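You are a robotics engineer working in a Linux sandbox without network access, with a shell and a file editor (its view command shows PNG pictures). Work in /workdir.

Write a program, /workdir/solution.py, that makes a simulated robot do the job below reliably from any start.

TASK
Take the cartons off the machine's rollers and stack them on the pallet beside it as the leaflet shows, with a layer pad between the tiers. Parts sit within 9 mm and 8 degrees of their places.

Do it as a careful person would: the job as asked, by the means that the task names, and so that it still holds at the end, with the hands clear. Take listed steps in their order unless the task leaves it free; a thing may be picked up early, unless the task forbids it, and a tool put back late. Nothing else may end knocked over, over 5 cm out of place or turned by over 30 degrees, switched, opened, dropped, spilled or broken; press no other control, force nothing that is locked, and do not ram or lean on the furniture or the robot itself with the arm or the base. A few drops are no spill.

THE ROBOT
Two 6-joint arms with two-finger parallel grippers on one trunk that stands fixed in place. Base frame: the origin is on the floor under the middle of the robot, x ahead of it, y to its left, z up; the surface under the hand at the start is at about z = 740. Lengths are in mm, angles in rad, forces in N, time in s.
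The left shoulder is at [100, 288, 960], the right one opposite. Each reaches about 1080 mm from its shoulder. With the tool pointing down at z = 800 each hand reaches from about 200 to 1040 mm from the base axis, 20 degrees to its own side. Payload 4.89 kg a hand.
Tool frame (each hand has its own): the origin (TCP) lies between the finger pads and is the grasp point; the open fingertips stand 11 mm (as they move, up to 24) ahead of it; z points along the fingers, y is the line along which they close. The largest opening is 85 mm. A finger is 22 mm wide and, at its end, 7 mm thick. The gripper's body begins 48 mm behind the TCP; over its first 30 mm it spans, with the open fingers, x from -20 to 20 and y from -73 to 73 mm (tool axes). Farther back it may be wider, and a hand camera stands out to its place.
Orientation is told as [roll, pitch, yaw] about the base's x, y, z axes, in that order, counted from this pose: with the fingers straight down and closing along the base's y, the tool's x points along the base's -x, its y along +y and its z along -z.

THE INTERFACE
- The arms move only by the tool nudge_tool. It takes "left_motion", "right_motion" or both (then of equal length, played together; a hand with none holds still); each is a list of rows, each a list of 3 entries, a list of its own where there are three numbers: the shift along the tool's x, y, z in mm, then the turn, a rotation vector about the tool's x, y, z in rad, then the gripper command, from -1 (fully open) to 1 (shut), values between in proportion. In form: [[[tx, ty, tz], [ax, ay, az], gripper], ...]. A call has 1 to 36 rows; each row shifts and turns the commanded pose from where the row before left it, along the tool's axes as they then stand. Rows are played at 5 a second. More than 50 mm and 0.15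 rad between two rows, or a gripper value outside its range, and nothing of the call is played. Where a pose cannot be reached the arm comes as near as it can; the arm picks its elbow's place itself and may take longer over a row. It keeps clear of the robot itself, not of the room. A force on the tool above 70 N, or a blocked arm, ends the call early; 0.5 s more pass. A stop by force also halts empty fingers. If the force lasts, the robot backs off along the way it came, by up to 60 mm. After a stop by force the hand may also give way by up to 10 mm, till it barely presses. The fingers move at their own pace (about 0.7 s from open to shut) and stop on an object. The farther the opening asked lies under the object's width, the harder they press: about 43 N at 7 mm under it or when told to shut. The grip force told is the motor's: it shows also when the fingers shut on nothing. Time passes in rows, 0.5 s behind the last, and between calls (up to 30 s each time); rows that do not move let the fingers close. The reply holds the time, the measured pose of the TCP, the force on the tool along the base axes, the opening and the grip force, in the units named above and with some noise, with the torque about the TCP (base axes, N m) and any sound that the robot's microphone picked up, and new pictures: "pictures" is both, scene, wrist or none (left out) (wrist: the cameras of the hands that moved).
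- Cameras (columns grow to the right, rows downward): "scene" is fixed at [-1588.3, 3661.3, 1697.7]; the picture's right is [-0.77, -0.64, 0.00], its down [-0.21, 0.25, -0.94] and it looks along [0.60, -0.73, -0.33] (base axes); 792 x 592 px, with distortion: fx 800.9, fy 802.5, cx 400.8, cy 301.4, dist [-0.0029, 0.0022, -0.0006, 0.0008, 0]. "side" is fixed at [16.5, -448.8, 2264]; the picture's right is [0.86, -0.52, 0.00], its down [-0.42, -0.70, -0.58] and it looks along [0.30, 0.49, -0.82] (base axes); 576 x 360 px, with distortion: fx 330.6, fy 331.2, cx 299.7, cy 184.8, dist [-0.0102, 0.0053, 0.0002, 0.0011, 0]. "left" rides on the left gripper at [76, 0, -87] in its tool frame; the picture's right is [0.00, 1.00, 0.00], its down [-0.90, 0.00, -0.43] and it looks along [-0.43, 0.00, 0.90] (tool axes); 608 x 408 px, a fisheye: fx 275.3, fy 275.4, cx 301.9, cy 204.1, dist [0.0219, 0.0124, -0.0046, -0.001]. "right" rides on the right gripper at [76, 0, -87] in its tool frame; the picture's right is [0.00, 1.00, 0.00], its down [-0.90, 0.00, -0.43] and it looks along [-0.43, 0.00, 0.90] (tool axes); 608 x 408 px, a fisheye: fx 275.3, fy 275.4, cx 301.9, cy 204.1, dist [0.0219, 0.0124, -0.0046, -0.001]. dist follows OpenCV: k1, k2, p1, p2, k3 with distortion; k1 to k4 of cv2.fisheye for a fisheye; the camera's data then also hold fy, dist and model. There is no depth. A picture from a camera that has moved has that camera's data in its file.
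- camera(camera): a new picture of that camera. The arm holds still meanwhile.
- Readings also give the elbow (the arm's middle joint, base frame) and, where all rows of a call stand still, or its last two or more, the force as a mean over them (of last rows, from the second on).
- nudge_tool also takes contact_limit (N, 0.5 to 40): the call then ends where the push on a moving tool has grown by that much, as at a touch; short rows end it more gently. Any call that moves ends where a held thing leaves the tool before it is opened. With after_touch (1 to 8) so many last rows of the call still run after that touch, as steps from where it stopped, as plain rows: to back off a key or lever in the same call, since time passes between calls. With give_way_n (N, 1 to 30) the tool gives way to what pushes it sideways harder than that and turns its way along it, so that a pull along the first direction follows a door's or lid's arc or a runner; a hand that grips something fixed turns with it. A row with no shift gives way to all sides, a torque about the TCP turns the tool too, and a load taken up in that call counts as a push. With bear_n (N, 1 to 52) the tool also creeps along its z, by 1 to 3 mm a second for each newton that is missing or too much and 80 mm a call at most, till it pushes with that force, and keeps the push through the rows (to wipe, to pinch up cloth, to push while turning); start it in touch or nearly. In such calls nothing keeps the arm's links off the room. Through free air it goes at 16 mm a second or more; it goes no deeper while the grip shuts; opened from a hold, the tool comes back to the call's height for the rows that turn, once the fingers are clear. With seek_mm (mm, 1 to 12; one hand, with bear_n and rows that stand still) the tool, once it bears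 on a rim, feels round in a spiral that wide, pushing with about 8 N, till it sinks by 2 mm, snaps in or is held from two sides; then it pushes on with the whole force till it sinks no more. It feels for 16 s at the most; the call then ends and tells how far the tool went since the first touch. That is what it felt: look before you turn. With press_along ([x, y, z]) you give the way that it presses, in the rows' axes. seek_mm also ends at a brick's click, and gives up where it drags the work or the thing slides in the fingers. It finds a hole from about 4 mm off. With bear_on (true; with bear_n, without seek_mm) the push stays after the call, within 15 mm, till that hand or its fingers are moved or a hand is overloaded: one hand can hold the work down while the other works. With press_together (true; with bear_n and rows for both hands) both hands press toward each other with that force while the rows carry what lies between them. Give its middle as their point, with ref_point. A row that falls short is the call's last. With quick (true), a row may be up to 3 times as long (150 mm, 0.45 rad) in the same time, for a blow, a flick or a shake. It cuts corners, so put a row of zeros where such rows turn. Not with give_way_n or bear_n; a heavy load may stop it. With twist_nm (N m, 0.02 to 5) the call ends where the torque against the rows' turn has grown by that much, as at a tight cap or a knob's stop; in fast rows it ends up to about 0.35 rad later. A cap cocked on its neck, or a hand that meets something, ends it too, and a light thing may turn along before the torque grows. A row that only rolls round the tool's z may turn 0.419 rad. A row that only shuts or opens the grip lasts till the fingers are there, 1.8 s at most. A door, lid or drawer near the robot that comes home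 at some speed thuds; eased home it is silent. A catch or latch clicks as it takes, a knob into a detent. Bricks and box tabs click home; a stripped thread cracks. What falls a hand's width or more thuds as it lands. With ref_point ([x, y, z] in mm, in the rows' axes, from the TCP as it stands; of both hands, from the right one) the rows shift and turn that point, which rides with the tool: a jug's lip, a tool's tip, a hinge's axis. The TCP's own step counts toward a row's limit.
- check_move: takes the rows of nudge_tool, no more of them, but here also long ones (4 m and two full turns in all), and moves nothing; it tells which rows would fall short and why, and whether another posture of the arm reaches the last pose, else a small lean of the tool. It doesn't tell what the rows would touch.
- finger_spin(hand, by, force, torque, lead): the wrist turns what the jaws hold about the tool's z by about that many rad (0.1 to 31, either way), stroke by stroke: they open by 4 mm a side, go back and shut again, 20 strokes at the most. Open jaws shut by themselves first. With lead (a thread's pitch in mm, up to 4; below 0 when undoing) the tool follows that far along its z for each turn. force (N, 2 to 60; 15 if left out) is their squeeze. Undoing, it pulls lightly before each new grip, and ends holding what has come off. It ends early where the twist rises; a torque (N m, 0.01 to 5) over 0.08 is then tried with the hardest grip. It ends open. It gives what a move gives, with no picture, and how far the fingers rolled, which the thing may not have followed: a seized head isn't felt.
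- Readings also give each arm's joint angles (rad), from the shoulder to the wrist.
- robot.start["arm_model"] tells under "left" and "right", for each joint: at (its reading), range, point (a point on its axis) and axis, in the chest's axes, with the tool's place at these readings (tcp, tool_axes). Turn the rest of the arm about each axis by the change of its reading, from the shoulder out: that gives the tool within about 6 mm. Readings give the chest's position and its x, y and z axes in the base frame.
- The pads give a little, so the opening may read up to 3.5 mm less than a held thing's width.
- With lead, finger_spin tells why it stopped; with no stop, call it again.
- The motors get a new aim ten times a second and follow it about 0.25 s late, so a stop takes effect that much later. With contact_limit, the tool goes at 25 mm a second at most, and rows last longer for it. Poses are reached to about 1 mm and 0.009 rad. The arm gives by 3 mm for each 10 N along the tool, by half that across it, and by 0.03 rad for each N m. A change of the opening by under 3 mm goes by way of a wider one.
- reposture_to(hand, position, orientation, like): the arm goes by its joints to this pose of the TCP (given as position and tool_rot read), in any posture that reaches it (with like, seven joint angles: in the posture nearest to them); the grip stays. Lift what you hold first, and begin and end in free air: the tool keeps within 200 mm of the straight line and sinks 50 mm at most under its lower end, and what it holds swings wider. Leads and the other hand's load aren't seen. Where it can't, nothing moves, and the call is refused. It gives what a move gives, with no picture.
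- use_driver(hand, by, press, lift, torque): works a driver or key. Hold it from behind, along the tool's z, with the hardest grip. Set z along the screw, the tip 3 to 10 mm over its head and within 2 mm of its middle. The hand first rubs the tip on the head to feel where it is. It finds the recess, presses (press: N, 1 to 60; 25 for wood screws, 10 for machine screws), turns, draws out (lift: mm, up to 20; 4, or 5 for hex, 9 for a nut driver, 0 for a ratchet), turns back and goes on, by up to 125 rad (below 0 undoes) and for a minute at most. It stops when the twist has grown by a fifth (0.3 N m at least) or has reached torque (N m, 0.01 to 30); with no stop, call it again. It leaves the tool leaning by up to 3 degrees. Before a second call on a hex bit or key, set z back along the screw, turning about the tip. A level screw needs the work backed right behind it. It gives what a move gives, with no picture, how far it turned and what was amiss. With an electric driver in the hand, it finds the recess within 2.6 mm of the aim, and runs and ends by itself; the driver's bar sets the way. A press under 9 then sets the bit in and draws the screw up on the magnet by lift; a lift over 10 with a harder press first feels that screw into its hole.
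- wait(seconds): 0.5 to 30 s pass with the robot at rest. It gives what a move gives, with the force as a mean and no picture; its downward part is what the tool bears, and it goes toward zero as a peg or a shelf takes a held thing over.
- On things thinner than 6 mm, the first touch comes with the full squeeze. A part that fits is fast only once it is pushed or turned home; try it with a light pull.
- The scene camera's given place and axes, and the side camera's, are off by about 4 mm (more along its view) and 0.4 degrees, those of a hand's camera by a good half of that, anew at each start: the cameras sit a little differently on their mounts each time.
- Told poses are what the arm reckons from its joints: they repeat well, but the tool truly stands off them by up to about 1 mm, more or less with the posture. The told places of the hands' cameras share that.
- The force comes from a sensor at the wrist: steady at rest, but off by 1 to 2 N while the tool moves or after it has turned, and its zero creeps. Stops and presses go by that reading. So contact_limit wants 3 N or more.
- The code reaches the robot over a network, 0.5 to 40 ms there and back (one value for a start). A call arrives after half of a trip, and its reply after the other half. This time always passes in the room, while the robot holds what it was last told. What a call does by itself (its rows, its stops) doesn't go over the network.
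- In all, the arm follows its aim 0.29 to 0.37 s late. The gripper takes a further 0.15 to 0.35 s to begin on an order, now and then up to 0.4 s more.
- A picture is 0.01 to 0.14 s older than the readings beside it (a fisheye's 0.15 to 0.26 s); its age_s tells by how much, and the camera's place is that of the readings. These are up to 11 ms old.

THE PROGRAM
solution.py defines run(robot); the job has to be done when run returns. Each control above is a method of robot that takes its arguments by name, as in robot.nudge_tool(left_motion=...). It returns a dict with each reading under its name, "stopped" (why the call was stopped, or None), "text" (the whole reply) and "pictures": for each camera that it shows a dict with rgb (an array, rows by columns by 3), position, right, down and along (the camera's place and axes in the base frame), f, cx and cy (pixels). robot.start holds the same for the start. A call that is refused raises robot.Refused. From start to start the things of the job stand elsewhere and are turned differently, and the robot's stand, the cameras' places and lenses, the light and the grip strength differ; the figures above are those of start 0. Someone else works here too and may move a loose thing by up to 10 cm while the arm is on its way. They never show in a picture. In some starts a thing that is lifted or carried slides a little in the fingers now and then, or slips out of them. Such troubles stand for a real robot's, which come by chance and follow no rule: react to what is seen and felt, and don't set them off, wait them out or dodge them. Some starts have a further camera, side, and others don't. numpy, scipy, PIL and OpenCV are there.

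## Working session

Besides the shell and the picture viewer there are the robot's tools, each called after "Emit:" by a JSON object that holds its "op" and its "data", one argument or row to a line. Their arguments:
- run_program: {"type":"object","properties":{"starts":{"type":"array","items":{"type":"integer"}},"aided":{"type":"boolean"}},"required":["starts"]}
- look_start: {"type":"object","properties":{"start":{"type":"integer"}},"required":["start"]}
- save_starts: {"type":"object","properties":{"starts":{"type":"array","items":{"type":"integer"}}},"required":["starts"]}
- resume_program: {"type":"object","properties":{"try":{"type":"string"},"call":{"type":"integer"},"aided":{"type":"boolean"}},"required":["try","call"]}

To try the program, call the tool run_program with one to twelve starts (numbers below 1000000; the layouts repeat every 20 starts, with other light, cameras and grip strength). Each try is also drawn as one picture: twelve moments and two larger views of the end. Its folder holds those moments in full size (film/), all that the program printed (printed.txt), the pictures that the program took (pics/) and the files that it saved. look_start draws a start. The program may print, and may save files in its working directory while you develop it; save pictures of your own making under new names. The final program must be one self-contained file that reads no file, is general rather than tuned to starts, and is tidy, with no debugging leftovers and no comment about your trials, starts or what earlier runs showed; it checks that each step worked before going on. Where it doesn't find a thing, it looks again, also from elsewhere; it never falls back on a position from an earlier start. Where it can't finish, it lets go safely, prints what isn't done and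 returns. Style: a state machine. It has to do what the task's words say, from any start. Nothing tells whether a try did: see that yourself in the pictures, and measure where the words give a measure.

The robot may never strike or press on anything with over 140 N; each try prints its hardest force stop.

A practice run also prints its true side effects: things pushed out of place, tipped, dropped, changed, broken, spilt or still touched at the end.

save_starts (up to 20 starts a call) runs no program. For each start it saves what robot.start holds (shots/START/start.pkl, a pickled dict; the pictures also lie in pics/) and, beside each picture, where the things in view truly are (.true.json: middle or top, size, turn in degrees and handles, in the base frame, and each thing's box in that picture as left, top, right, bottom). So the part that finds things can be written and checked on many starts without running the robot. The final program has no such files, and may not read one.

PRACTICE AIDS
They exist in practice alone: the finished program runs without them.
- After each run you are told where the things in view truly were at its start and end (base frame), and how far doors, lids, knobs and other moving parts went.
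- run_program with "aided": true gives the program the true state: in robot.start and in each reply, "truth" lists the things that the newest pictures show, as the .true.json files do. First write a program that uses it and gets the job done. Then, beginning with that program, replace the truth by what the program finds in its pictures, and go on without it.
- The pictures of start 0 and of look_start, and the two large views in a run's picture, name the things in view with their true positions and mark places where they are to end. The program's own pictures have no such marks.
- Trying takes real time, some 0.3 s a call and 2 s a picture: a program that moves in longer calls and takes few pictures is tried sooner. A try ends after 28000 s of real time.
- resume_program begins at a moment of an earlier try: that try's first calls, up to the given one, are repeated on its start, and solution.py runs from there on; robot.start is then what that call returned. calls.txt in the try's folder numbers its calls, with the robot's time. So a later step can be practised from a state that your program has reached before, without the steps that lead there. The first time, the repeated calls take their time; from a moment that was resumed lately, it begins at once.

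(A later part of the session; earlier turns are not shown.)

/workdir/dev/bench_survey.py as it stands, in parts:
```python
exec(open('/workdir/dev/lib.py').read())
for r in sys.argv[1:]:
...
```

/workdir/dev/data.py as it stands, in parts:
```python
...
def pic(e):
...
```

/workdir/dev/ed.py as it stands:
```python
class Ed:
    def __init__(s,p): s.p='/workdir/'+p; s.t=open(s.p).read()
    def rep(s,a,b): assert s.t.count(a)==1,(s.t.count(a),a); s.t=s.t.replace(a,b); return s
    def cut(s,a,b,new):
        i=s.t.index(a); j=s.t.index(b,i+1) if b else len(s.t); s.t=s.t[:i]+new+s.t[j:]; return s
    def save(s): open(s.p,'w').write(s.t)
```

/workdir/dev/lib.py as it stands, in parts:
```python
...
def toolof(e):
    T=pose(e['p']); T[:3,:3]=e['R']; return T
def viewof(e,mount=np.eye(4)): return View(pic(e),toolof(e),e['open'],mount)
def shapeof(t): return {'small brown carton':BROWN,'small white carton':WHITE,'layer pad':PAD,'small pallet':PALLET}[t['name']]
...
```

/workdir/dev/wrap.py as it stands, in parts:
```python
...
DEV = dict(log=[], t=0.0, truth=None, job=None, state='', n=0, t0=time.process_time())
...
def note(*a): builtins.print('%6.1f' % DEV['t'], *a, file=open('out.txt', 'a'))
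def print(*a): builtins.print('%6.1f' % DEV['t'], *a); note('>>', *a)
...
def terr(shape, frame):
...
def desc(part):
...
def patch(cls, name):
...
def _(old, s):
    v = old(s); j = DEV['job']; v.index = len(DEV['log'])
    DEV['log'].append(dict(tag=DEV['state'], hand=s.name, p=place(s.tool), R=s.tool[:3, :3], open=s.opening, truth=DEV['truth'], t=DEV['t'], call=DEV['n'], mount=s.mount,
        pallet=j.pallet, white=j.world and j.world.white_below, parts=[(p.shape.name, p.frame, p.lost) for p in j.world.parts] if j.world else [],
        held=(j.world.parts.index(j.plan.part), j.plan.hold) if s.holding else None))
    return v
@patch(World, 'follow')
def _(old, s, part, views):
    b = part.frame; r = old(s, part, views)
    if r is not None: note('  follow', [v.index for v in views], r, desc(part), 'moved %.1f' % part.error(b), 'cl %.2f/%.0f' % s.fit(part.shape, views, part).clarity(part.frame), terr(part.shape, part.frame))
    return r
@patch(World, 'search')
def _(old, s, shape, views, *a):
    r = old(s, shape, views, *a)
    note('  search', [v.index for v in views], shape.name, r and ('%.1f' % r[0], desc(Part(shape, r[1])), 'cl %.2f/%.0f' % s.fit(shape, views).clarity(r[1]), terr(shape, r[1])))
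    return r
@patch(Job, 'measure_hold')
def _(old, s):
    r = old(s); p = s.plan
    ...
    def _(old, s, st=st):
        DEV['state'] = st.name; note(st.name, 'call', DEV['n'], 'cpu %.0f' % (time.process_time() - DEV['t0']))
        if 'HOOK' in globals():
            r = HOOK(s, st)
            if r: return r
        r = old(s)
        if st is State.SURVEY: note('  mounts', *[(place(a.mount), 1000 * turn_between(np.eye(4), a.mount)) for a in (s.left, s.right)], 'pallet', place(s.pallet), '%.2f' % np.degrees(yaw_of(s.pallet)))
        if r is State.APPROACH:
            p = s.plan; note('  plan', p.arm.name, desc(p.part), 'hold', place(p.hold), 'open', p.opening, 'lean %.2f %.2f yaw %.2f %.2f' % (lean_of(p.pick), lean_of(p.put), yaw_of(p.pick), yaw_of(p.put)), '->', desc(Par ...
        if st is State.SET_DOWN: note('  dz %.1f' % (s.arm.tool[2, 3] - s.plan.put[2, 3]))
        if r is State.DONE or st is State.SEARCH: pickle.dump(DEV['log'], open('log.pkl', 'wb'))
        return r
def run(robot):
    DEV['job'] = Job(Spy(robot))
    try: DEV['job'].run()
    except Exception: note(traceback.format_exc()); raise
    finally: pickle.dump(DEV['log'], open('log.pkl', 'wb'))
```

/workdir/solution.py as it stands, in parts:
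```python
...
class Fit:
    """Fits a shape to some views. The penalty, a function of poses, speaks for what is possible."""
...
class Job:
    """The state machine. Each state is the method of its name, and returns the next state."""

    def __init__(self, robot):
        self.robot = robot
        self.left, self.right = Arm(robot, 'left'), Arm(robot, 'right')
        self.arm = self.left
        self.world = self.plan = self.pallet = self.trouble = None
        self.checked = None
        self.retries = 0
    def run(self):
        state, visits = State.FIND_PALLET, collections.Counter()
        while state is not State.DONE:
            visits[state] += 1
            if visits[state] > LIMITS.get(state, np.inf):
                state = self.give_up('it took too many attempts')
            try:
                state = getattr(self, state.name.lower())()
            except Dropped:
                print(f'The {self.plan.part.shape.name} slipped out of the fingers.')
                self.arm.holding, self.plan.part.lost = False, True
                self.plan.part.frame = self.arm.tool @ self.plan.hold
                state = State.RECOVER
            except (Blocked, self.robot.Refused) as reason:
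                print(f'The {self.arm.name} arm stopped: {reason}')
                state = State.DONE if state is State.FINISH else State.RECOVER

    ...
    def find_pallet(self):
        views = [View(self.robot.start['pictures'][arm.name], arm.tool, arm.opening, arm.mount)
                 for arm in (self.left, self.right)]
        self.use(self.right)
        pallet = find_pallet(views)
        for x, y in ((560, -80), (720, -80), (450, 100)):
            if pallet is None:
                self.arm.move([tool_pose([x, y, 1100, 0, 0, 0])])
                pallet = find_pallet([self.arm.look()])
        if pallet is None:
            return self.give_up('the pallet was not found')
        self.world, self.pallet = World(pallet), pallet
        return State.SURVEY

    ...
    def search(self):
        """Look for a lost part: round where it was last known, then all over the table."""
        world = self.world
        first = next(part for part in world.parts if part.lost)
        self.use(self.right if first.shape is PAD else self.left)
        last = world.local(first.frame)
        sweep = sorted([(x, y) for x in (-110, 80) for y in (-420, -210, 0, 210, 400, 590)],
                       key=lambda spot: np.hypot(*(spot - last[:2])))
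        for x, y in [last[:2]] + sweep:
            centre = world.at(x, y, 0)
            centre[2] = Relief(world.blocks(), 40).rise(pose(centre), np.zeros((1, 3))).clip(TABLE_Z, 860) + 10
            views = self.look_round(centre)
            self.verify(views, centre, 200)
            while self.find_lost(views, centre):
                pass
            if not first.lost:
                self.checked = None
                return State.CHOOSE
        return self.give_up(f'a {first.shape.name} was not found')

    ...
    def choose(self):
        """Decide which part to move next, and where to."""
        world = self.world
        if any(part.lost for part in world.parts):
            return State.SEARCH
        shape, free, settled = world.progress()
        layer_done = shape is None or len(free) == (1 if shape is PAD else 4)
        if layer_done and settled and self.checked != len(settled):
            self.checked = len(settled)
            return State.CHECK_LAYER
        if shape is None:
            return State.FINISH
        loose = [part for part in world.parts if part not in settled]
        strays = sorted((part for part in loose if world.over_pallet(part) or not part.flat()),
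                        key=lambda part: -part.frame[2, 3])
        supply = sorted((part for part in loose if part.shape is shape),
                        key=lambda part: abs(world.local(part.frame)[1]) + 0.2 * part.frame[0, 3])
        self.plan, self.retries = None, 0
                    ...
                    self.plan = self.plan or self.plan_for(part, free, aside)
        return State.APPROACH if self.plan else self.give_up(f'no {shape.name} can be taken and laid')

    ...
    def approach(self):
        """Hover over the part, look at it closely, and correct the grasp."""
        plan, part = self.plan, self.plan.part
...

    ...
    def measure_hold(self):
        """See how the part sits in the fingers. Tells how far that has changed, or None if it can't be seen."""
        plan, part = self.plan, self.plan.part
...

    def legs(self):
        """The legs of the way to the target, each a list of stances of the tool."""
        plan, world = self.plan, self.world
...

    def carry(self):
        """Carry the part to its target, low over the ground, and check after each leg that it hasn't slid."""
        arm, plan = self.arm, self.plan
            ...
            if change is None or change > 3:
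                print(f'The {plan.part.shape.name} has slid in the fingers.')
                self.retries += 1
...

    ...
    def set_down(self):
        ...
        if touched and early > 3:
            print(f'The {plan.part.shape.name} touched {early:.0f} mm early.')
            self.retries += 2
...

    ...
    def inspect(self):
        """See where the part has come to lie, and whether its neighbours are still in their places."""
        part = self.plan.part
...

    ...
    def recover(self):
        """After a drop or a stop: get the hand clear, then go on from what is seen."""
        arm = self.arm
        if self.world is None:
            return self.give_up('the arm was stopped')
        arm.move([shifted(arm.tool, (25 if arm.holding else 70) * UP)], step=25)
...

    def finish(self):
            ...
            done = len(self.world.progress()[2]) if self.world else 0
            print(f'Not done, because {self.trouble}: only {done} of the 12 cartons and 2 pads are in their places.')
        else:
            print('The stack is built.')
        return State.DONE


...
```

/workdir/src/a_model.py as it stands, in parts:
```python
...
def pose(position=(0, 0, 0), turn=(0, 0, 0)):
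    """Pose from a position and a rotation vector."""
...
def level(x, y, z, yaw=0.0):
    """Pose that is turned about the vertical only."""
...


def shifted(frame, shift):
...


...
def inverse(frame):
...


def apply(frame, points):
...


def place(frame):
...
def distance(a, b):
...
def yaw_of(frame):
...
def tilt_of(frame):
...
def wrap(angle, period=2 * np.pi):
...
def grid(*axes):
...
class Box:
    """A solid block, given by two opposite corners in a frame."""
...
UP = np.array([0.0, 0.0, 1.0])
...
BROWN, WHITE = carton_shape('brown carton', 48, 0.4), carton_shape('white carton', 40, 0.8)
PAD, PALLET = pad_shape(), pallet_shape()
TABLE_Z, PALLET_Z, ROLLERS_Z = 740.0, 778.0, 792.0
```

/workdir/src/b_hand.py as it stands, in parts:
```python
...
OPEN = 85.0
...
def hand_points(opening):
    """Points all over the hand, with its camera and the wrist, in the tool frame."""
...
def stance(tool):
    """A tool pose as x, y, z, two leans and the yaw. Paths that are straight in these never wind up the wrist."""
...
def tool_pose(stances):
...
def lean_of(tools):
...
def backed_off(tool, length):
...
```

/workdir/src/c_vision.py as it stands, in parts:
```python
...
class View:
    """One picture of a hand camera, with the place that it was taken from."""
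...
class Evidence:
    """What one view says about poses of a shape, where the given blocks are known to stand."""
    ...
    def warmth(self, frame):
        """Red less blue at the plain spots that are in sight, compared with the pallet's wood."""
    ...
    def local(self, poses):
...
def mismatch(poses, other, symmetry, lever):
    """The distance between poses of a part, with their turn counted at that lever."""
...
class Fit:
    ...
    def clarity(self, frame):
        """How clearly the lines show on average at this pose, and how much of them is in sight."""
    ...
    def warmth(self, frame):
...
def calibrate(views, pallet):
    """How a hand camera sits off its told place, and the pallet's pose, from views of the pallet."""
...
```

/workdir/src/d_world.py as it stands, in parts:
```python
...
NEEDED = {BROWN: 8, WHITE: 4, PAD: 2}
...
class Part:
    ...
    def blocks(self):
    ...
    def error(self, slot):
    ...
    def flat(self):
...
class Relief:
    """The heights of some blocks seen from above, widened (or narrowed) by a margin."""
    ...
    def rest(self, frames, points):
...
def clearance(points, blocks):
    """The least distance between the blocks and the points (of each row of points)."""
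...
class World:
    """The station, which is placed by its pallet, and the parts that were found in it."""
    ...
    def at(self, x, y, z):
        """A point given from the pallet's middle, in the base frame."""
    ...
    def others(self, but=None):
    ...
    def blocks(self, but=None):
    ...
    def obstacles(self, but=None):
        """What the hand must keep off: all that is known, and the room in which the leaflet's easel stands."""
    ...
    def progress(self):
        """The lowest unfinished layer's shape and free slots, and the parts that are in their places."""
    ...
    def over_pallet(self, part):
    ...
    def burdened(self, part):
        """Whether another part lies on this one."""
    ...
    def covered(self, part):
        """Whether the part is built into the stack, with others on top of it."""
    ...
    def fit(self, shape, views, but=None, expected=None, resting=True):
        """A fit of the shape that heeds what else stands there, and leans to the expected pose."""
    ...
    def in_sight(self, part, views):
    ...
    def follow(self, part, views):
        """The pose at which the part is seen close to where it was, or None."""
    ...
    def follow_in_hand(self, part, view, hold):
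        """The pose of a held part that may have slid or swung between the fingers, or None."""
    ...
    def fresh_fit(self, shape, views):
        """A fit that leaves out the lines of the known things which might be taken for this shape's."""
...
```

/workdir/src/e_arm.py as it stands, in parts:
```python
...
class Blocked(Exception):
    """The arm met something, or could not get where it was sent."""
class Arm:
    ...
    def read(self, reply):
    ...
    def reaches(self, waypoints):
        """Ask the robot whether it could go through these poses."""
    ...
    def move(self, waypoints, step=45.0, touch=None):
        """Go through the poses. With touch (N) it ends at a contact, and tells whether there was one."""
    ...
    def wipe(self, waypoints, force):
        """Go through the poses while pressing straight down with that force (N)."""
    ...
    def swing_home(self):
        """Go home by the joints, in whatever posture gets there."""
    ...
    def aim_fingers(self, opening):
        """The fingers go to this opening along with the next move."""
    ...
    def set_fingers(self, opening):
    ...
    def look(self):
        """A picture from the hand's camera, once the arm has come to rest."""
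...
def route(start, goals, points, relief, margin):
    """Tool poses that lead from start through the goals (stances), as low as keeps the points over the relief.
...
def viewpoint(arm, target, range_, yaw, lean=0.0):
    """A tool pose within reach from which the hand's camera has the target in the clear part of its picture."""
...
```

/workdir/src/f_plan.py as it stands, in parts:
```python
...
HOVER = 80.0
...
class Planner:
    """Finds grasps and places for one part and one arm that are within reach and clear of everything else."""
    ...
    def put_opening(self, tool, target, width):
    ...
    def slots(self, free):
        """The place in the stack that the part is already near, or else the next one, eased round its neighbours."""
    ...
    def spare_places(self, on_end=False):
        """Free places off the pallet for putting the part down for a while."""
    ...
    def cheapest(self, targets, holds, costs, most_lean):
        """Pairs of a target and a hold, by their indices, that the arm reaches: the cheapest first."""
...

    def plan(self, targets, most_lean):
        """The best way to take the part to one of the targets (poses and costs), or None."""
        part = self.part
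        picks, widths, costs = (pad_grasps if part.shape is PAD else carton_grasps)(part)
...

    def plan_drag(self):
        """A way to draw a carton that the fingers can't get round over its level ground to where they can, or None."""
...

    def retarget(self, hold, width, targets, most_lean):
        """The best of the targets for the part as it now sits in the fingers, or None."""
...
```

```bash
cd /workdir && cat > src/g_job.py <<'E'
# ---------------------------------------------------------------- the job


class State(enum.Enum):
    FIND_PALLET = enum.auto()
    SURVEY = enum.auto()
    CHOOSE = enum.auto()
    APPROACH = enum.auto()
    GRASP = enum.auto()
    CARRY = enum.auto()
    SET_DOWN = enum.auto()
    RELEASE = enum.auto()
    INSPECT = enum.auto()
    CHECK_LAYER = enum.auto()
    SEARCH = enum.auto()
    DRAG = enum.auto()
    RECOVER = enum.auto()
    FINISH = enum.auto()
    DONE = enum.auto()


# How often the states that may repeat are allowed to run.
LIMITS = {State.SURVEY: 3, State.CHOOSE: 140, State.CARRY: 110, State.SEARCH: 25, State.DRAG: 8, State.RECOVER: 16}


class Job:
    """The state machine. Each state is the method of its name, and returns the next state."""

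    def __init__(self, robot):
        self.robot = robot
        self.left, self.right = Arm(robot, 'left'), Arm(robot, 'right')
        self.arm = self.left        # the arm at work; the other one waits at home
        self.world = self.plan = self.trouble = None
        self.checked = None         # how many parts were in their places when a whole layer was last looked at

    def run(self):
        state, visits = State.FIND_PALLET, collections.Counter()
        while state is not State.DONE:
            visits[state] += 1
            if visits[state] > LIMITS.get(state, np.inf):
                state = self.give_up('it took too many attempts')
            try:
                state = getattr(self, state.name.lower())()
            except Dropped:
                print(f'The {self.plan.part.shape.name} slipped out of the fingers.')
                self.arm.holding, self.plan.part.lost = False, True
                self.plan.part.frame = self.arm.tool @ self.plan.hold
                state = State.RECOVER
            except (Blocked, self.robot.Refused) as reason:
                print(f'The {self.arm.name} arm stopped: {reason}')
                state = State.DONE if state is State.FINISH else State.RECOVER

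    def give_up(self, reason):
        self.trouble = reason
        return State.FINISH

    # ---- ways of getting about

    def way_to(self, tool):
        """A way for the empty hand over all that stands about; high enough for whatever is not found yet."""
        world, points = self.world, hand_points(OPEN)
        if len(world.others()) == sum(NEEDED.values()):
            return route(self.arm.tool, [stance(tool)], points, Relief(world.obstacles(), 14), 25) + [tool]
        anywhere = Box((-240, -575, 600), (195, 720, 860), world.origin)
        return route(self.arm.tool, [stance(tool)], points, Relief(world.obstacles() + [anywhere], 40), 70)

    def park(self):
        arm = self.arm
        arm.aim_fingers(OPEN)
        if distance(arm.tool, arm.home) > 10:
            rise = shifted(arm.tool, max(1040 - arm.tool[2, 3], 0) * UP)
            arm.move([rise, *tool_pose(np.linspace(stance(rise), stance(arm.home), 5)[1:])])

    def use(self, arm):
        if arm is not self.arm:
            self.park()
            self.arm = arm

    def look_at(self, targets, range_, angles=((0, 0),)):
        """Pictures of each target from each of these yaws and leans, as far as the arm can take them."""
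        views = []
        self.arm.aim_fingers(OPEN)
        for target, (yaw, lean) in itertools.product(targets, angles):
            way = self.way_to(viewpoint(self.arm, target, range_, yaw, lean))
            if self.arm.reaches(way[3::4] + way[-1:]):
                self.arm.move(way)
                views.append(self.arm.look())
        if not views:
            raise Blocked('it could not get to a place to look from')
        return views

    # ---- finding things

    def find_pallet(self):
        pallet = find_pallet([arm.view(self.robot.start) for arm in (self.left, self.right)])
        self.use(self.right)
        for x, y in ((560, -80), (720, -80), (450, 100)):
            if pallet is None:
                self.arm.move([tool_pose([x, y, 1100, 0, 0, 0])])
                pallet = find_pallet([self.arm.look()])
        if pallet is None:
            return self.give_up('the pallet was not found')
        self.world = World(pallet)
        return State.SURVEY

    def calibrate_camera(self):
        """Learn from the pallet how this hand's camera sits and sees colours, and where the pallet exactly is."""
        top = [self.world.at(0, 0, PALLET_Z)]
        views = self.look_at(top, 340) + self.look_at(top, 270, ((1.5, 0), (-1.5, 0), (0, 0)))
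        self.arm.mount, pallet = calibrate(views, self.world.pallet.frame)
        self.arm.wood += Fit(PALLET, [Evidence(view, PALLET) for view in views]).warmth(pallet)
        self.world = World(pallet)

    def survey(self):
        """Calibrate both cameras, and find the pads and the cartons. What is not seen counts as lost."""
        self.use(self.right)
        self.calibrate_camera()
        pad_views = self.look_at([self.world.at(x, -300, TABLE_Z) for x in (-110, 90)], 340)
        self.use(self.left)
        self.calibrate_camera()
        world, views = self.world, []
        any(world.survey([PAD], pad_views, world.at(-20, -300, 0), (190, 180)) for _ in range(3))
        for spots in (((-120, 270), (60, 270), (60, 410), (-120, 410)), ((-30, 230), (-30, 450), (-30, 340))):
            views += self.look_at([world.at(x, y, 840) for x, y in spots], 230)
            if any(world.survey([BROWN, WHITE], views, world.at(-20, 340, 0), (160, 165)) for _ in range(2)):
                break
        for shape, needed in NEEDED.items():
            for _ in range(needed - sum(part.shape is shape for part in world.parts)):
                world.parts.append(Part(shape, pose(world.at(-20, -300 if shape is PAD else 340, ROLLERS_Z))))
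                world.parts[-1].lost = True
        return State.CHOOSE

    def verify(self, views, centre, radius, but=None):
        """Follow the parts in sight round the centre. Tells whether any is lost because it isn't where it was."""
        world, missed = self.world, False
        for part in sorted(world.others(but), key=lambda part: -part.frame[2, 3]):
            near = np.linalg.norm((place(part.frame) - centre)[:2]) < radius
            if near and not world.covered(part) and world.in_sight(part, views):
                frame = world.follow(part, views)
                if frame is None:
                    part.lost = missed = True
                else:
                    part.frame = frame
        return missed

    def search(self):
        """Look for a lost part from four sides: round where it was last known, then all over the table."""
        world = self.world
        first = next(part for part in world.parts if part.lost)
        last = world.local(first.frame)[:2]
        sweep = sorted(grid((-110, 80), (-420, -210, 0, 210, 400, 590)), key=lambda spot: np.hypot(*(spot - last)))
        for x, y in [last] + sweep:
            self.use(self.arm if abs(y) < 90 else self.left if y > 0 else self.right)
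            centre = world.at(x, y, 0)
            centre[2] = Relief(world.blocks(), 40).rise(pose(centre), np.zeros((1, 3))).clip(TABLE_Z, 900) + 10
            views = self.look_at([centre], 210, ((1.5, 0.3), (0, 0.3), (0, -0.4), (-1.5, 0.3)))
            for _ in range(8):
                found = self.find_lost(views, centre)
                if not self.verify(views, centre, 180) and not found:
                    break
            if not first.lost:
                self.checked = None
                return State.CHOOSE
        return self.give_up(f'a {first.shape.name} was not found')

    def find_lost(self, views, centre):
        """Find one of the lost parts in these views. Tells whether there was one."""
        lost = [part for part in self.world.parts if part.lost]
        finds = [self.world.search(shape, views, centre, (135, 135))
                 for shape in NEEDED if any(part.shape is shape for part in lost)]
        if not any(finds):
            return False
        _, found = max(filter(None, finds), key=lambda find: find[0])
        part = min((part for part in lost if part.shape is found.shape), key=lambda part: part.error(found.frame))
        part.frame, part.lost = found.frame, False
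        return True

    # ---- deciding

    def choose(self):
        """Decide which part to move next, and where to."""
        world = self.world
        if any(part.lost for part in world.parts):
            return State.SEARCH
        shape, free, settled = world.progress()
        layer_done = shape is None or len(free) == (1 if shape is PAD else 4)
        if layer_done and settled and self.checked != len(settled):
            self.checked = len(settled)
            return State.CHECK_LAYER
        if shape is None:
            return State.FINISH
        self.plan = next(filter(None, self.options(shape, free, settled)), None)
        return State.APPROACH if self.plan else self.give_up(f'no {shape.name} can be taken and laid')

    def options(self, shape, free, settled):
        """Plans, or None where there is none, from the most to the least useful."""
        world = self.world
        movable = sorted((part for part in world.parts if not world.burdened(part)), key=lambda part: -part.frame[2, 3])
        loose = [part for part in movable if part not in settled]
        strays = [part for part in loose if world.over_pallet(part) or not part.flat() or part.frame[2, 3] > 835]
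        supply = sorted((part for part in loose if part.shape is shape),
                        key=lambda part: abs(world.local(part.frame)[1]) + 0.2 * part.frame[0, 3])
        wanted = [part for part in strays if world.over_pallet(part)] or supply
        for part in strays:
            ready = part.shape is shape and not any(other is not part and world.over_pallet(other) and
                                                    other.frame[2, 3] > part.frame[2, 3] + 5 for other in strays)
            for planner in self.planners(part):
                yield planner.plan(planner.slots(free), 0.55) if ready else None
                yield planner.plan(planner.spare_places(), 0.95)
            for planner in self.planners(part):
                yield planner.plan_on_end()
        if wanted is supply:
            yield from (planner.plan(planner.slots(free), 0.55) for part in supply for planner in self.planners(part))
            yield from (planner.plan(planner.spare_places(), 0.95) for part in supply for planner in self.planners(part))
        yield from (planner.plan_drag() for part in wanted for planner in self.planners(part))
        for part in movable:
            if any(clearance(apply(other.frame, other.shape.hull), part.blocks()) < 40
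                   for other in wanted or world.parts if other is not part):
                yield from (planner.plan(planner.spare_places(), 0.95) for planner in self.planners(part))

    def planners(self, part):
        """A planner for each arm that may get to the part, the nearer one first. That arm is put to work."""
        y = self.world.local(part.frame)[1]
        for arm in (self.right, self.left) if part.shape is PAD or y < -120 else (self.left, self.right):
            if part.frame[1, 3] * arm.side > -300:
                self.use(arm)
                yield Planner(self.world, arm, part)

    # ---- moving one part

    def approach(self):
        """Hover over the part, look at it closely, and correct the grasp."""
        arm, plan, part = self.arm, self.plan, self.plan.part
        arm.aim_fingers(plan.opening)
        arm.move(self.way_to(backed_off(plan.pick, HOVER)))
        view = arm.look()
        frame = self.world.follow(part, [view])
        if frame is None and part.misses < 2:
            part.lost, part.misses = True, part.misses + 1
            return State.CHOOSE
        if frame is not None:
            moved, part.frame = part.error(frame), frame
            if moved > 4 and part.misses < 4:
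                part.misses += 0.5
                return State.CHOOSE
        if self.verify([view], place(part.frame), 110, but=part):
            return State.CHOOSE
        plan.pick = part.frame @ inverse(plan.hold)
        return State.DRAG if plan.shifts else State.GRASP

    def grasp(self):
        arm, plan, part = self.arm, self.plan, self.plan.part
        arm.move([backed_off(plan.pick, 55)])
        if arm.move([plan.pick], touch=6) and distance(arm.tool, plan.pick) > 2.5:
            return self.abandon_grasp(f'The fingers touched something on the way to the {part.shape.name}.')
        arm.set_fingers(0)
        if abs(arm.opening - plan.width) > 4.5:
            return self.abandon_grasp(f'The fingers did not close on the {part.shape.name}.')
        arm.holding = True
        change = self.measure_hold()
        if part.misses < 3 and (change is None or change > (7 if part.flat() else 20)):
            return self.abandon_grasp(f'The {part.shape.name} does not sit in the fingers as planned.')
        part.misses = 0
        return State.CARRY

    def abandon_grasp(self, message):
        print(message)
        arm, part = self.arm, self.plan.part
        arm.holding, part.lost, part.misses = False, True, part.misses + 1
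        if arm.command > 0.9:
            arm.set_fingers(max(self.plan.opening, arm.opening + 6))
        arm.move([backed_off(arm.tool, HOVER)], step=25)
        return State.CHOOSE

    def measure_hold(self):
        """See how the part sits in the fingers. Tells how far that has changed, or None if it can't be seen."""
        plan, part = self.plan, self.plan.part
        view = self.arm.look()
        frame = self.world.follow_in_hand(part, view, plan.hold)
        if frame is None:
            return None
        hold = inverse(view.tool) @ frame
        change = mismatch(hold, plan.hold, part.shape.symmetry, 55)
        plan.hold, part.frame = hold, frame
        return change

    def legs(self):
        """The legs of the way to the target, each a list of stances of the tool."""
        plan, world = self.plan, self.world
        here, put = stance(self.arm.tool), stance(plan.put)
        start, end = world.local(self.arm.tool @ plan.hold), world.local(plan.target)
        if np.abs(end[:2]).max() > 100 or plan.part.shape is PAD:
            return [[put]]
        over = put + np.r_[2.5 * np.sign(end[:2]), 0, 0, 0, 0]
        if start[1] < 150:
            return [[over]]
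        # The carton crosses the gap to the pallet end first, so that it could not fall into it.
        yaws = put[5] + wrap(yaw_of(world.origin) + np.pi / 2 - yaw_of(plan.target), np.pi) + np.pi * np.arange(-1, 2)
        yaw = min(yaws, key=lambda yaw: abs(yaw - here[5]) + abs(yaw - put[5]) + 0.2 * abs(yaw + 1))
        offset = level(0, 0, 0, yaw - put[5])[:2, :2] @ (place(plan.put) - place(plan.target))[:2]
        lane = end[0] + 8 * np.sign(end[0])
        edge, inside = (np.r_[world.at(lane, y, 0)[:2] + offset, put[2:5], yaw] for y in (215, max(end[1], 25)))
        edge[2] = ROLLERS_Z
        return [[edge], [inside, over]]

    def carry(self):
        """Carry the part to its target, low over the ground, and check after each leg that it hasn't slid."""
        arm, plan = self.arm, self.plan
        planner = Planner(self.world, arm, plan.part)
        plan.target = planner.retarget(plan, keep=plan.setbacks < 6)
        relief = Relief(planner.blocks, 8)
        for leg in self.legs():
            points = np.r_[hand_points(plan.width), apply(plan.hold, plan.part.shape.hull)]
            way = route(arm.tool, leg, points, relief, 18)
            if not arm.reaches(way[3::4] + way[-1:]):
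                way = route(arm.tool, [stance(plan.put)], points, relief, 18)
            arm.move(way, step=33)
            change = self.measure_hold()
            if (change is None or change > 3) and plan.setbacks < 9:
                print(f'The {plan.part.shape.name} has slid in the fingers.')
                plan.setbacks += 1
                return State.CARRY
        return State.SET_DOWN

    def set_down(self):
        """Lower the part till it is felt to stand."""
        arm, plan = self.arm, self.plan
        put = plan.put
        above = shifted(put, (place(arm.tool) - place(put)).clip(-3, 3) * (1, 1, 0))
        way = [shifted(above, height * UP) for height in (arm.tool[2, 3] - put[2, 3], 9)]
        touched = arm.move(way + [shifted(put, 5 * UP), shifted(put, -9 * UP)], touch=5)
        early = arm.tool[2, 3] - put[2, 3]
        if touched and early > 3.5 and plan.setbacks < 8:
            print(f'The {plan.part.shape.name} touched {early:.0f} mm early.')
            plan.setbacks += 2
            arm.move([shifted(arm.tool, 15 * UP)], step=15)
            self.measure_hold()
            return State.CARRY
        return State.RELEASE

    def release(self):
        arm, plan, part = self.arm, self.plan, self.plan.part
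        part.frame = arm.tool @ plan.hold
        if part.error(plan.target) < 10:
            part.frame = plan.target
        opening = Planner(self.world, arm, part).put_opening(arm.tool, part.frame, plan.width)
        arm.holding = False
        arm.set_fingers(opening or plan.width + 6)
        arm.move([backed_off(arm.tool, 45), backed_off(arm.tool, HOVER + 10)], step=25)
        part.layings += self.world.over_pallet(part)
        return State.INSPECT

    def inspect(self):
        """See where the part has come to lie, and whether its neighbours are still in their places."""
        part, view = self.plan.part, self.arm.look()
        self.verify([view], place(part.frame), 125)
        part.lost = part.lost or not part.flat() or not self.world.in_sight(part, [view])
        return State.CHOOSE

    def check_layer(self):
        """Look at a finished layer as a whole before anything goes on top."""
        top = max(part.frame[2, 3] + part.shape.half[2] for part in self.world.progress()[2])
        centre = self.world.at(0, 0, top)
        self.verify(self.look_at([centre], 220), centre, 125)
        return State.CHOOSE

    # ---- trouble and the end

    def drag(self):
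        """Draw a hemmed-in carton clear with the fingertips on its top."""
        arm, plan, part = self.arm, self.plan, self.plan.part
        part.lost = True
        arm.move([shifted(plan.pick, 25 * UP)], step=25)
        if arm.move([shifted(plan.pick, -8 * UP)], touch=4) and distance(arm.tool, plan.pick) < 6:
            arm.wipe([shifted(arm.tool, shift) for shift in plan.shifts], 7)
            part.frame = plan.target
        arm.move([shifted(arm.tool, HOVER * UP)], step=25)
        return State.CHOOSE

    def recover(self):
        """After a drop or a stop: get the hand clear, then go on from what is seen."""
        arm = self.arm
        if self.world is None:
            return self.give_up('the arm was stopped')
        rise = shifted(arm.tool, (25 if arm.holding else 70) * UP)
        homeward = (place(arm.home) - place(rise)) / max(distance(arm.home, rise), 100)
        escape = next((tool for tool in shifted(rise, np.outer((0, 40, 100), homeward)) if arm.reaches([tool])), None)
        if escape is None:
            arm.swing_home()
        else:
            arm.move([escape], step=25)
        if not arm.holding:
            return State.CHOOSE if self.world.parts else State.SURVEY
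        self.measure_hold()
        self.plan.setbacks += 3
        return State.CARRY

    def finish(self):
        """Say how it stands, put down what is still held, and take the hand away."""
        arm = self.arm
        if self.trouble:
            done = len(self.world.progress()[2]) if self.world else 0
            print(f'Not done, because {self.trouble}: only {done} of the 12 cartons and 2 pads are in their places.')
        else:
            print('The stack is built.')
        if arm.holding:
            arm.holding = False
            arm.move([shifted(arm.tool, (TABLE_Z + 20 - arm.tool[2, 3]) * UP)], touch=5)
            arm.set_fingers(self.plan.width + 10)
            arm.move([backed_off(arm.tool, HOVER)], step=25)
        self.park()
        return State.DONE


def run(robot):
    Job(robot).run()
E
python3 - <<'E'
exec(open('/workdir/dev/ed.py').read())
e=Ed('src/f_plan.py')
e.cut("    def retarget(self",None,'''    def retarget(self, plan, keep):
        """Where to put the part as it now sits in the fingers: at its target if it is to keep that and can, else at
        a spare place, flat or on end, or else on what is under it."""
        choices = [lambda: (plan.target[None], np.zeros(1))] * keep + [self.spare_places]
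        if self.part.shape is not PAD:
            choices.append(lambda: self.spare_places(on_end=True))
        for choice in choices:
            targets = choice()
            for t, _, put in itertools.islice(self.cheapest(targets, plan.hold[None], np.zeros(1), 0.97), 400):
                if self.put_opening(put, targets[0][t], plan.width):
                    return targets[0][t]
        return Relief(self.blocks).rest((self.arm.tool @ plan.hold)[None], self.part.shape.hull)[0]


''')
e.rep('''    def plan(self, targets, most_lean):
        """The best way to take the part to one of the targets (poses and costs), or None."""
''','''    def plan(self, targets, most_lean):
        """The best way to take the part to one of the targets (poses and costs), or None."""
''')
e.rep('''    def plan_drag(self):''','''    def plan_on_end(self):
        """A way to stand a carton that has rolled over on its end, from where it can be laid right side up."""
        if self.part.shape is PAD or tilt_of(self.part.frame) < 0.6:
            return None
        targets, costs = self.spare_places(on_end=True)
        homeward = (place(self.arm.home) * (0, 1, 0) - place(targets)) * (1, 1, 0)
        facing = (targets[:, :3, 2] * homeward).sum(-1) / np.linalg.norm(homeward, axis=-1)
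        return self.plan((targets[facing > -0.3], (costs - facing)[facing > -0.3]), 0.95)

    def plan_drag(self):''')
e.save()
e=Ed('dev/lib.py')
e.rep("View(pic(e),toolof(e),e['open'],mount)","View(pic(e),toolof(e),e['open'],mount,e.get('wood',0.13))").save()
e=Ed('dev/wrap.py')
e.rep("pallet=j.pallet, white=j.world and j.world.white_below,","pallet=j.world and j.world.pallet.frame, wood=s.wood,")
e.cut("@patch(World, 'follow')","@patch(Job, 'measure_hold')",'''@patch(World, 'follow')
def _(old, s, part, views):
    r = old(s, part, views)
    if r is None: note('  follow', [v.index for v in views], 'NONE', desc(part), 'cl %.2f/%.0f' % s.fit(part.shape, views, part).clarity(part.frame), terr(part.shape, part.frame))
    else: note('  follow', [v.index for v in views], desc(Part(part.shape, r)), 'moved %.1f' % part.error(r), 'cl %.2f/%.0f' % s.fit(part.shape, views, part).clarity(r), terr(part.shape, r))
    return r
@patch(World, 'search')
def _(old, s, shape, views, *a):
    r = old(s, shape, views, *a)
    note('  search', [v.index for v in views], shape.name, r and ('%.1f' % r[0], desc(r[1]), 'cl %.2f/%.0f' % s.fresh_fit(shape, views).clarity(r[1].frame), terr(shape, r[1].frame)))
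    return r
''')
e.rep("'pallet', place(s.pallet), '%.2f' % np.degrees(yaw_of(s.pallet))","'pallet', place(s.world.pallet.frame), '%.2f' % np.degrees(yaw_of(s.world.pallet.frame)), 'wood %.2f %.2f' % (s.left.wood, s.right.wood)")
e.rep("'->', desc(Part(p.part.shape, p.target)))","'->', desc(Part(p.part.shape, p.target)), *p.shifts)")
e.rep("        if st is State.SET_DOWN:","        if st is State.CARRY and r is State.SET_DOWN: note('  target', desc(Part(s.plan.part.shape, s.plan.target)), 'lean %.2f' % lean_of(s.plan.put))\n        if st is State.SET_DOWN:")
e.rep("    try: DEV['job'].run()\n","""    try:
        j = DEV['job']; j.run()
        if j.world and 'LEAF' in globals():
            DEV['state'] = 'LEAF'; j.use(j.right); j.arm.move([viewpoint(j.arm, j.world.at(290, -290, 873), 300, 0, 0.65)]); j.arm.look()
""")
e.save()
E
echo "LEAF = 1" > dev/withleaf.py
cat > dev/sim_plan.py <<'E'
exec(open('/workdir/dev/lib.py').read())
# planning chains without the robot: the part jumps to each plan's target
class FakeRobot:
    Refused=KeyError
    start={k+n:v for k,p in(('left',[430,560,1090]),('right',[430,-560,1090])) for n,v in(('_position',p),('_tool_rot',[0,0,0]),('_opening',85))}
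Arm.reaches=lambda s,w: True
Job.use=lambda s,a: setattr(s,'arm',a)
def fresh(px,py,done=0):
    j=Job(FakeRobot); W=j.world=World(level(px,py,759)); kinds='BWBBBWBBWWBB'
    for k,(y,x) in zip(kinds,grid((214,298,382,466),(-138,-20,98))):
        s=BROWN if k=='B' else WHITE; W.parts.append(Part(s,level(*W.at(x,y,792+s.half[2]))))
    W.parts+=[Part(PAD,level(*W.at(-110,-260,741.5),.2)),Part(PAD,level(*W.at(110,-280,741.5)))]
    for _ in range(done):
        shape,free,settled=W.progress(); p=next(p for p in W.parts if p.shape is shape and p not in settled); p.frame=free[0]
    return j
def d(W,f): return '%s yaw %.0f tilt %.0f'%(W.local(f).round(),np.degrees(yaw_of(f)),np.degrees(tilt_of(f)))
def chain(j,until,show=False,most=8):
    W=j.world; out=[]
    for n in range(most):
        shape,free,settled=W.progress()
        if len(settled)>=until: return True,out
        t0=time.time(); p=next(filter(None,j.options(shape,free,settled)),None)
        if p is None: out.append('NONE %.0fs'%(time.time()-t0)); return False,out
        out.append('%s %s %s lean %.2f %.2f -> %s %.0fs'%(p.arm.name,'drag' if p.shifts else 'take',d(W,p.part.frame),lean_of(p.pick),lean_of(p.put),d(W,p.target),time.time()-t0)); p.part.frame=p.target
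    return False,out
E
cat > /tmp/t8.py <<'E'
exec(open('/workdir/dev/sim_plan.py').read())
for px,py in ((735,-132),(535,18),(535,-132),(735,18)):
    ok,out=chain(fresh(px,py),14,most=20); print(px,py,ok,len(out),[o for o in out if 'lean 0.00 0.00' not in o])
E
OMP_NUM_THREADS=1 python3 /tmp/t8.py
```

```text
735 -132 True 14 ['left take [-138.  214.  816.] yaw -0 tilt 0 lean 0.30 0.30 -> [ 57. -27. 802.] yaw -90 tilt 0 0s', 'left take [-20. 382. 816.] yaw -0 tilt 0 lean 0.30 0.30 -> [ 27. -57. 853.] yaw -0 tilt 0 0s', 'left take [-20. 466. 816.] yaw -0 tilt 0 lean 0.15 0.15 -> [ 57.  27. 853.] yaw -90 tilt 0 0s', 'left take [-20. 214. 812.] yaw -0 tilt 0 lean 0.45 0.45 -> [ 57. -27. 900.] yaw -90 tilt 0 0s', 'left take [ 98. 298. 812.] yaw -0 tilt 0 lean 0.15 0.15 -> [-27. -57. 900.] yaw -0 tilt 0 0s']
535 18 True 14 []
535 -132 True 14 []
735 18 True 14 []
```

```bash
cd /workdir && cat > /tmp/t9.py <<'E'
exec(open('/workdir/dev/sim_plan.py').read())
R=lambda a,b=0: pose(turn=(0,b,0))@pose(turn=(a,0,0))
H=np.pi/2
cases={
 'side rollers':(2,(0,230),0.3,R(H)), 'upside rollers':(6,(-60,235),1.4,R(np.pi)), 'end gap':(7,(-40,132),0.1,R(0,H)), 'end gap2':(11,(60,132),0.1+H,R(0,H)),
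 'flat gap':(6,(-20,134),0.0,R(0)), 'side gap':(11,(30,134),0.0,R(H)), 'upside gap':(7,(30,134),0.0,R(np.pi)), 'lean gap':(2,(-57,140),H,R(0,-.5)),
 'hole':(3,(0,0),0.0,R(0,H)), 'on top':(2,(20,-40),0.7,R(0)), 'beside':(1,(-138,328),0.0,R(0)), 'beside far':(0,(98,268),0.0,R(0)),
 'front':(12,(-150,0),1.5,R(H)), 'behind':(12,(150,-20),1.5,R(-H)), 'right':(12,(0,-135),0.1,R(np.pi)), 'on whites':(4,(98,340),1.2,R(0))}
px,py=[(735,-132),(535,18),(535,-132),(735,18)][int(sys.argv[1])]
for name,(done,xy,yaw,rot) in cases.items():
    j=fresh(px,py,done); W=j.world; shape,free,settled=W.progress()
    if shape is PAD: shape=BROWN
    p=next(p for p in W.parts if p.shape is shape and p not in settled); p.lost=True
    p.frame=Relief(W.blocks(),-2).rest((level(*W.at(*xy,0),yaw)@rot)[None],shape.hull)[0]; p.lost=False
    ok,out=chain(j,done+1 if 'beside' not in name else 10,most=8 if 'beside' not in name else 16)
    print(name,ok,len(out))
    if not ok or len(sys.argv)>2: print('   '+'\n   '.join(out))
E
export OMP_NUM_THREADS=1; (python3 /tmp/t9.py 0 v > /tmp/a.txt 2>&1 & python3 /tmp/t9.py 1 > /tmp/b.txt 2>&1; wait); grep -v "816.\] yaw -0 tilt 0 lean 0.00 0.00" /tmp/a.txt; cat /tmp/b.txt
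```

```text
side rollers True 3
   left take [  0. 230. 857.] yaw 17 tilt 90 lean 0.90 0.67 -> [  0. 610. 795.] yaw 180 tilt 90 0s
   left take [  0. 610. 795.] yaw 180 tilt 90 lean 0.90 0.67 -> [  0. 610. 764.] yaw 180 tilt 0 0s
upside rollers True 3
   left take [-60. 235. 856.] yaw -100 tilt 180 lean 0.75 0.82 -> [-40. 610. 795.] yaw 180 tilt 90 0s
   left take [-40. 610. 795.] yaw 180 tilt 90 lean 0.90 0.67 -> [-40. 610. 764.] yaw 180 tilt 0 0s
   left take [-20. 466. 816.] yaw -0 tilt 0 lean 0.30 0.30 -> [ 27. -57. 853.] yaw -0 tilt 0 0s
end gap True 3
   left take [-40. 132. 795.] yaw 6 tilt 90 lean 0.15 0.15 -> [-140. -190.  795.] yaw 90 tilt 90 1s
   right take [-140. -190.  795.] yaw 90 tilt 90 lean 0.90 0.67 -> [-140. -190.  764.] yaw -0 tilt 0 0s
   right take [-140. -190.  764.] yaw -0 tilt 0 lean 0.00 0.00 -> [ 57.  27. 853.] yaw 90 tilt 0 0s
end gap2 True 2
   left take [ 60. 132. 795.] yaw 96 tilt 90 lean 0.75 0.82 -> [ 63. 225. 812.] yaw -0 tilt 0 0s
   left take [ 63. 225. 812.] yaw -0 tilt 0 lean 0.15 0.15 -> [-27. -57. 900.] yaw -0 tilt 0 0s
flat gap True 1
   left take [-20. 466. 816.] yaw -0 tilt 0 lean 0.30 0.30 -> [ 27. -57. 853.] yaw -0 tilt 0 2s
side gap True 1
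   left take [ 98. 382. 812.] yaw -0 tilt 0 lean 0.15 0.15 -> [-27. -57. 900.] yaw -0 tilt 0 2s
upside gap True 1
   left take [ 98. 466. 816.] yaw -0 tilt 0 lean 0.15 0.15 -> [ 57.  27. 853.] yaw -90 tilt 0 1s
lean gap True 1
   left take [-57. 140. 827.] yaw 90 tilt 29 lean 0.00 0.50 -> [-57.  27. 802.] yaw 90 tilt 0 0s
hole True 3
   left take [  0.   0. 833.] yaw -0 tilt 90 lean 0.00 0.00 -> [  0. 610. 795.] yaw 180 tilt 90 0s
   left take [  0. 610. 795.] yaw 180 tilt 90 lean 0.90 0.67 -> [  0. 610. 764.] yaw 180 tilt 0 0s
on top True 2
   left take [ 20. -40. 850.] yaw 40 tilt 0 lean 0.90 0.90 -> [-140. -190.  764.] yaw -0 tilt 0 0s
   right take [-140. -190.  764.] yaw -0 tilt 0 lean 0.00 0.00 -> [-57.  27. 802.] yaw 90 tilt 0 0s
beside True 9
   left take [-138.  328.  864.] yaw -0 tilt 0 lean 0.00 0.00 -> [-27. -57. 802.] yaw -0 tilt 0 0s
   right take [-110. -260.  742.] yaw 11 tilt 0 lean 0.00 0.00 -> [  0.   0. 828.] yaw -0 tilt 0 0s
   left take [-20. 382. 816.] yaw -0 tilt 0 lean 0.30 0.30 -> [ 27. -57. 853.] yaw -0 tilt 0 0s
   left take [-20. 466. 816.] yaw -0 tilt 0 lean 0.15 0.15 -> [ 57.  27. 853.] yaw -90 tilt 0 0s
   right take [ 110. -280.  742.] yaw -0 tilt 0 lean 0.00 0.00 -> [  0.   0. 878.] yaw -0 tilt 0 0s
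beside far True 10
   left take [ 98. 268. 856.] yaw -0 tilt 0 lean 0.30 0.30 -> [ 57. -27. 802.] yaw -90 tilt 0 0s
   right take [-110. -260.  742.] yaw 11 tilt 0 lean 0.00 0.00 -> [  0.   0. 828.] yaw -0 tilt 0 0s
   left take [-20. 382. 816.] yaw -0 tilt 0 lean 0.30 0.30 -> [ 27. -57. 853.] yaw -0 tilt 0 0s
   left take [-20. 466. 816.] yaw -0 tilt 0 lean 0.15 0.15 -> [ 57.  27. 853.] yaw -90 tilt 0 0s
   right take [ 110. -280.  742.] yaw -0 tilt 0 lean 0.00 0.00 -> [  0.   0. 878.] yaw -0 tilt 0 0s
front True 3
   right take [-150.    0.  765.] yaw 86 tilt 90 lean 0.90 0.67 -> [-140. -190.  795.] yaw -135 tilt 90 3s
   right take [-140. -190.  795.] yaw -135 tilt 90 lean 0.75 0.82 -> [-140. -190.  760.] yaw 180 tilt 0 0s
   right take [-140. -190.  760.] yaw 180 tilt 0 lean 0.00 0.00 -> [-57.  27. 900.] yaw -90 tilt 0 0s
behind True 1
   left take [-138.  466.  812.] yaw -0 tilt 0 lean 0.00 0.00 -> [-57.  27. 900.] yaw -90 tilt 0 2s
right False 1
   NONE 7s
on whites True 2
   left take [ 98. 340. 856.] yaw 69 tilt 0 lean 0.00 0.00 -> [-135.  345.  816.] yaw -90 tilt 0 0s
   right take [-110. -260.  742.] yaw 11 tilt 0 lean 0.00 0.00 -> [  0.   0. 828.] yaw -0 tilt 0 0s
side rollers True 3
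upside rollers True 3
end gap True 2
end gap2 True 2
flat gap True 1
side gap True 1
upside gap True 1
lean gap True 1
hole True 2
on top True 1
beside True 9
beside far True 10
front True 3
behind True 1
right False 1
   NONE 11s
on whites True 2
```

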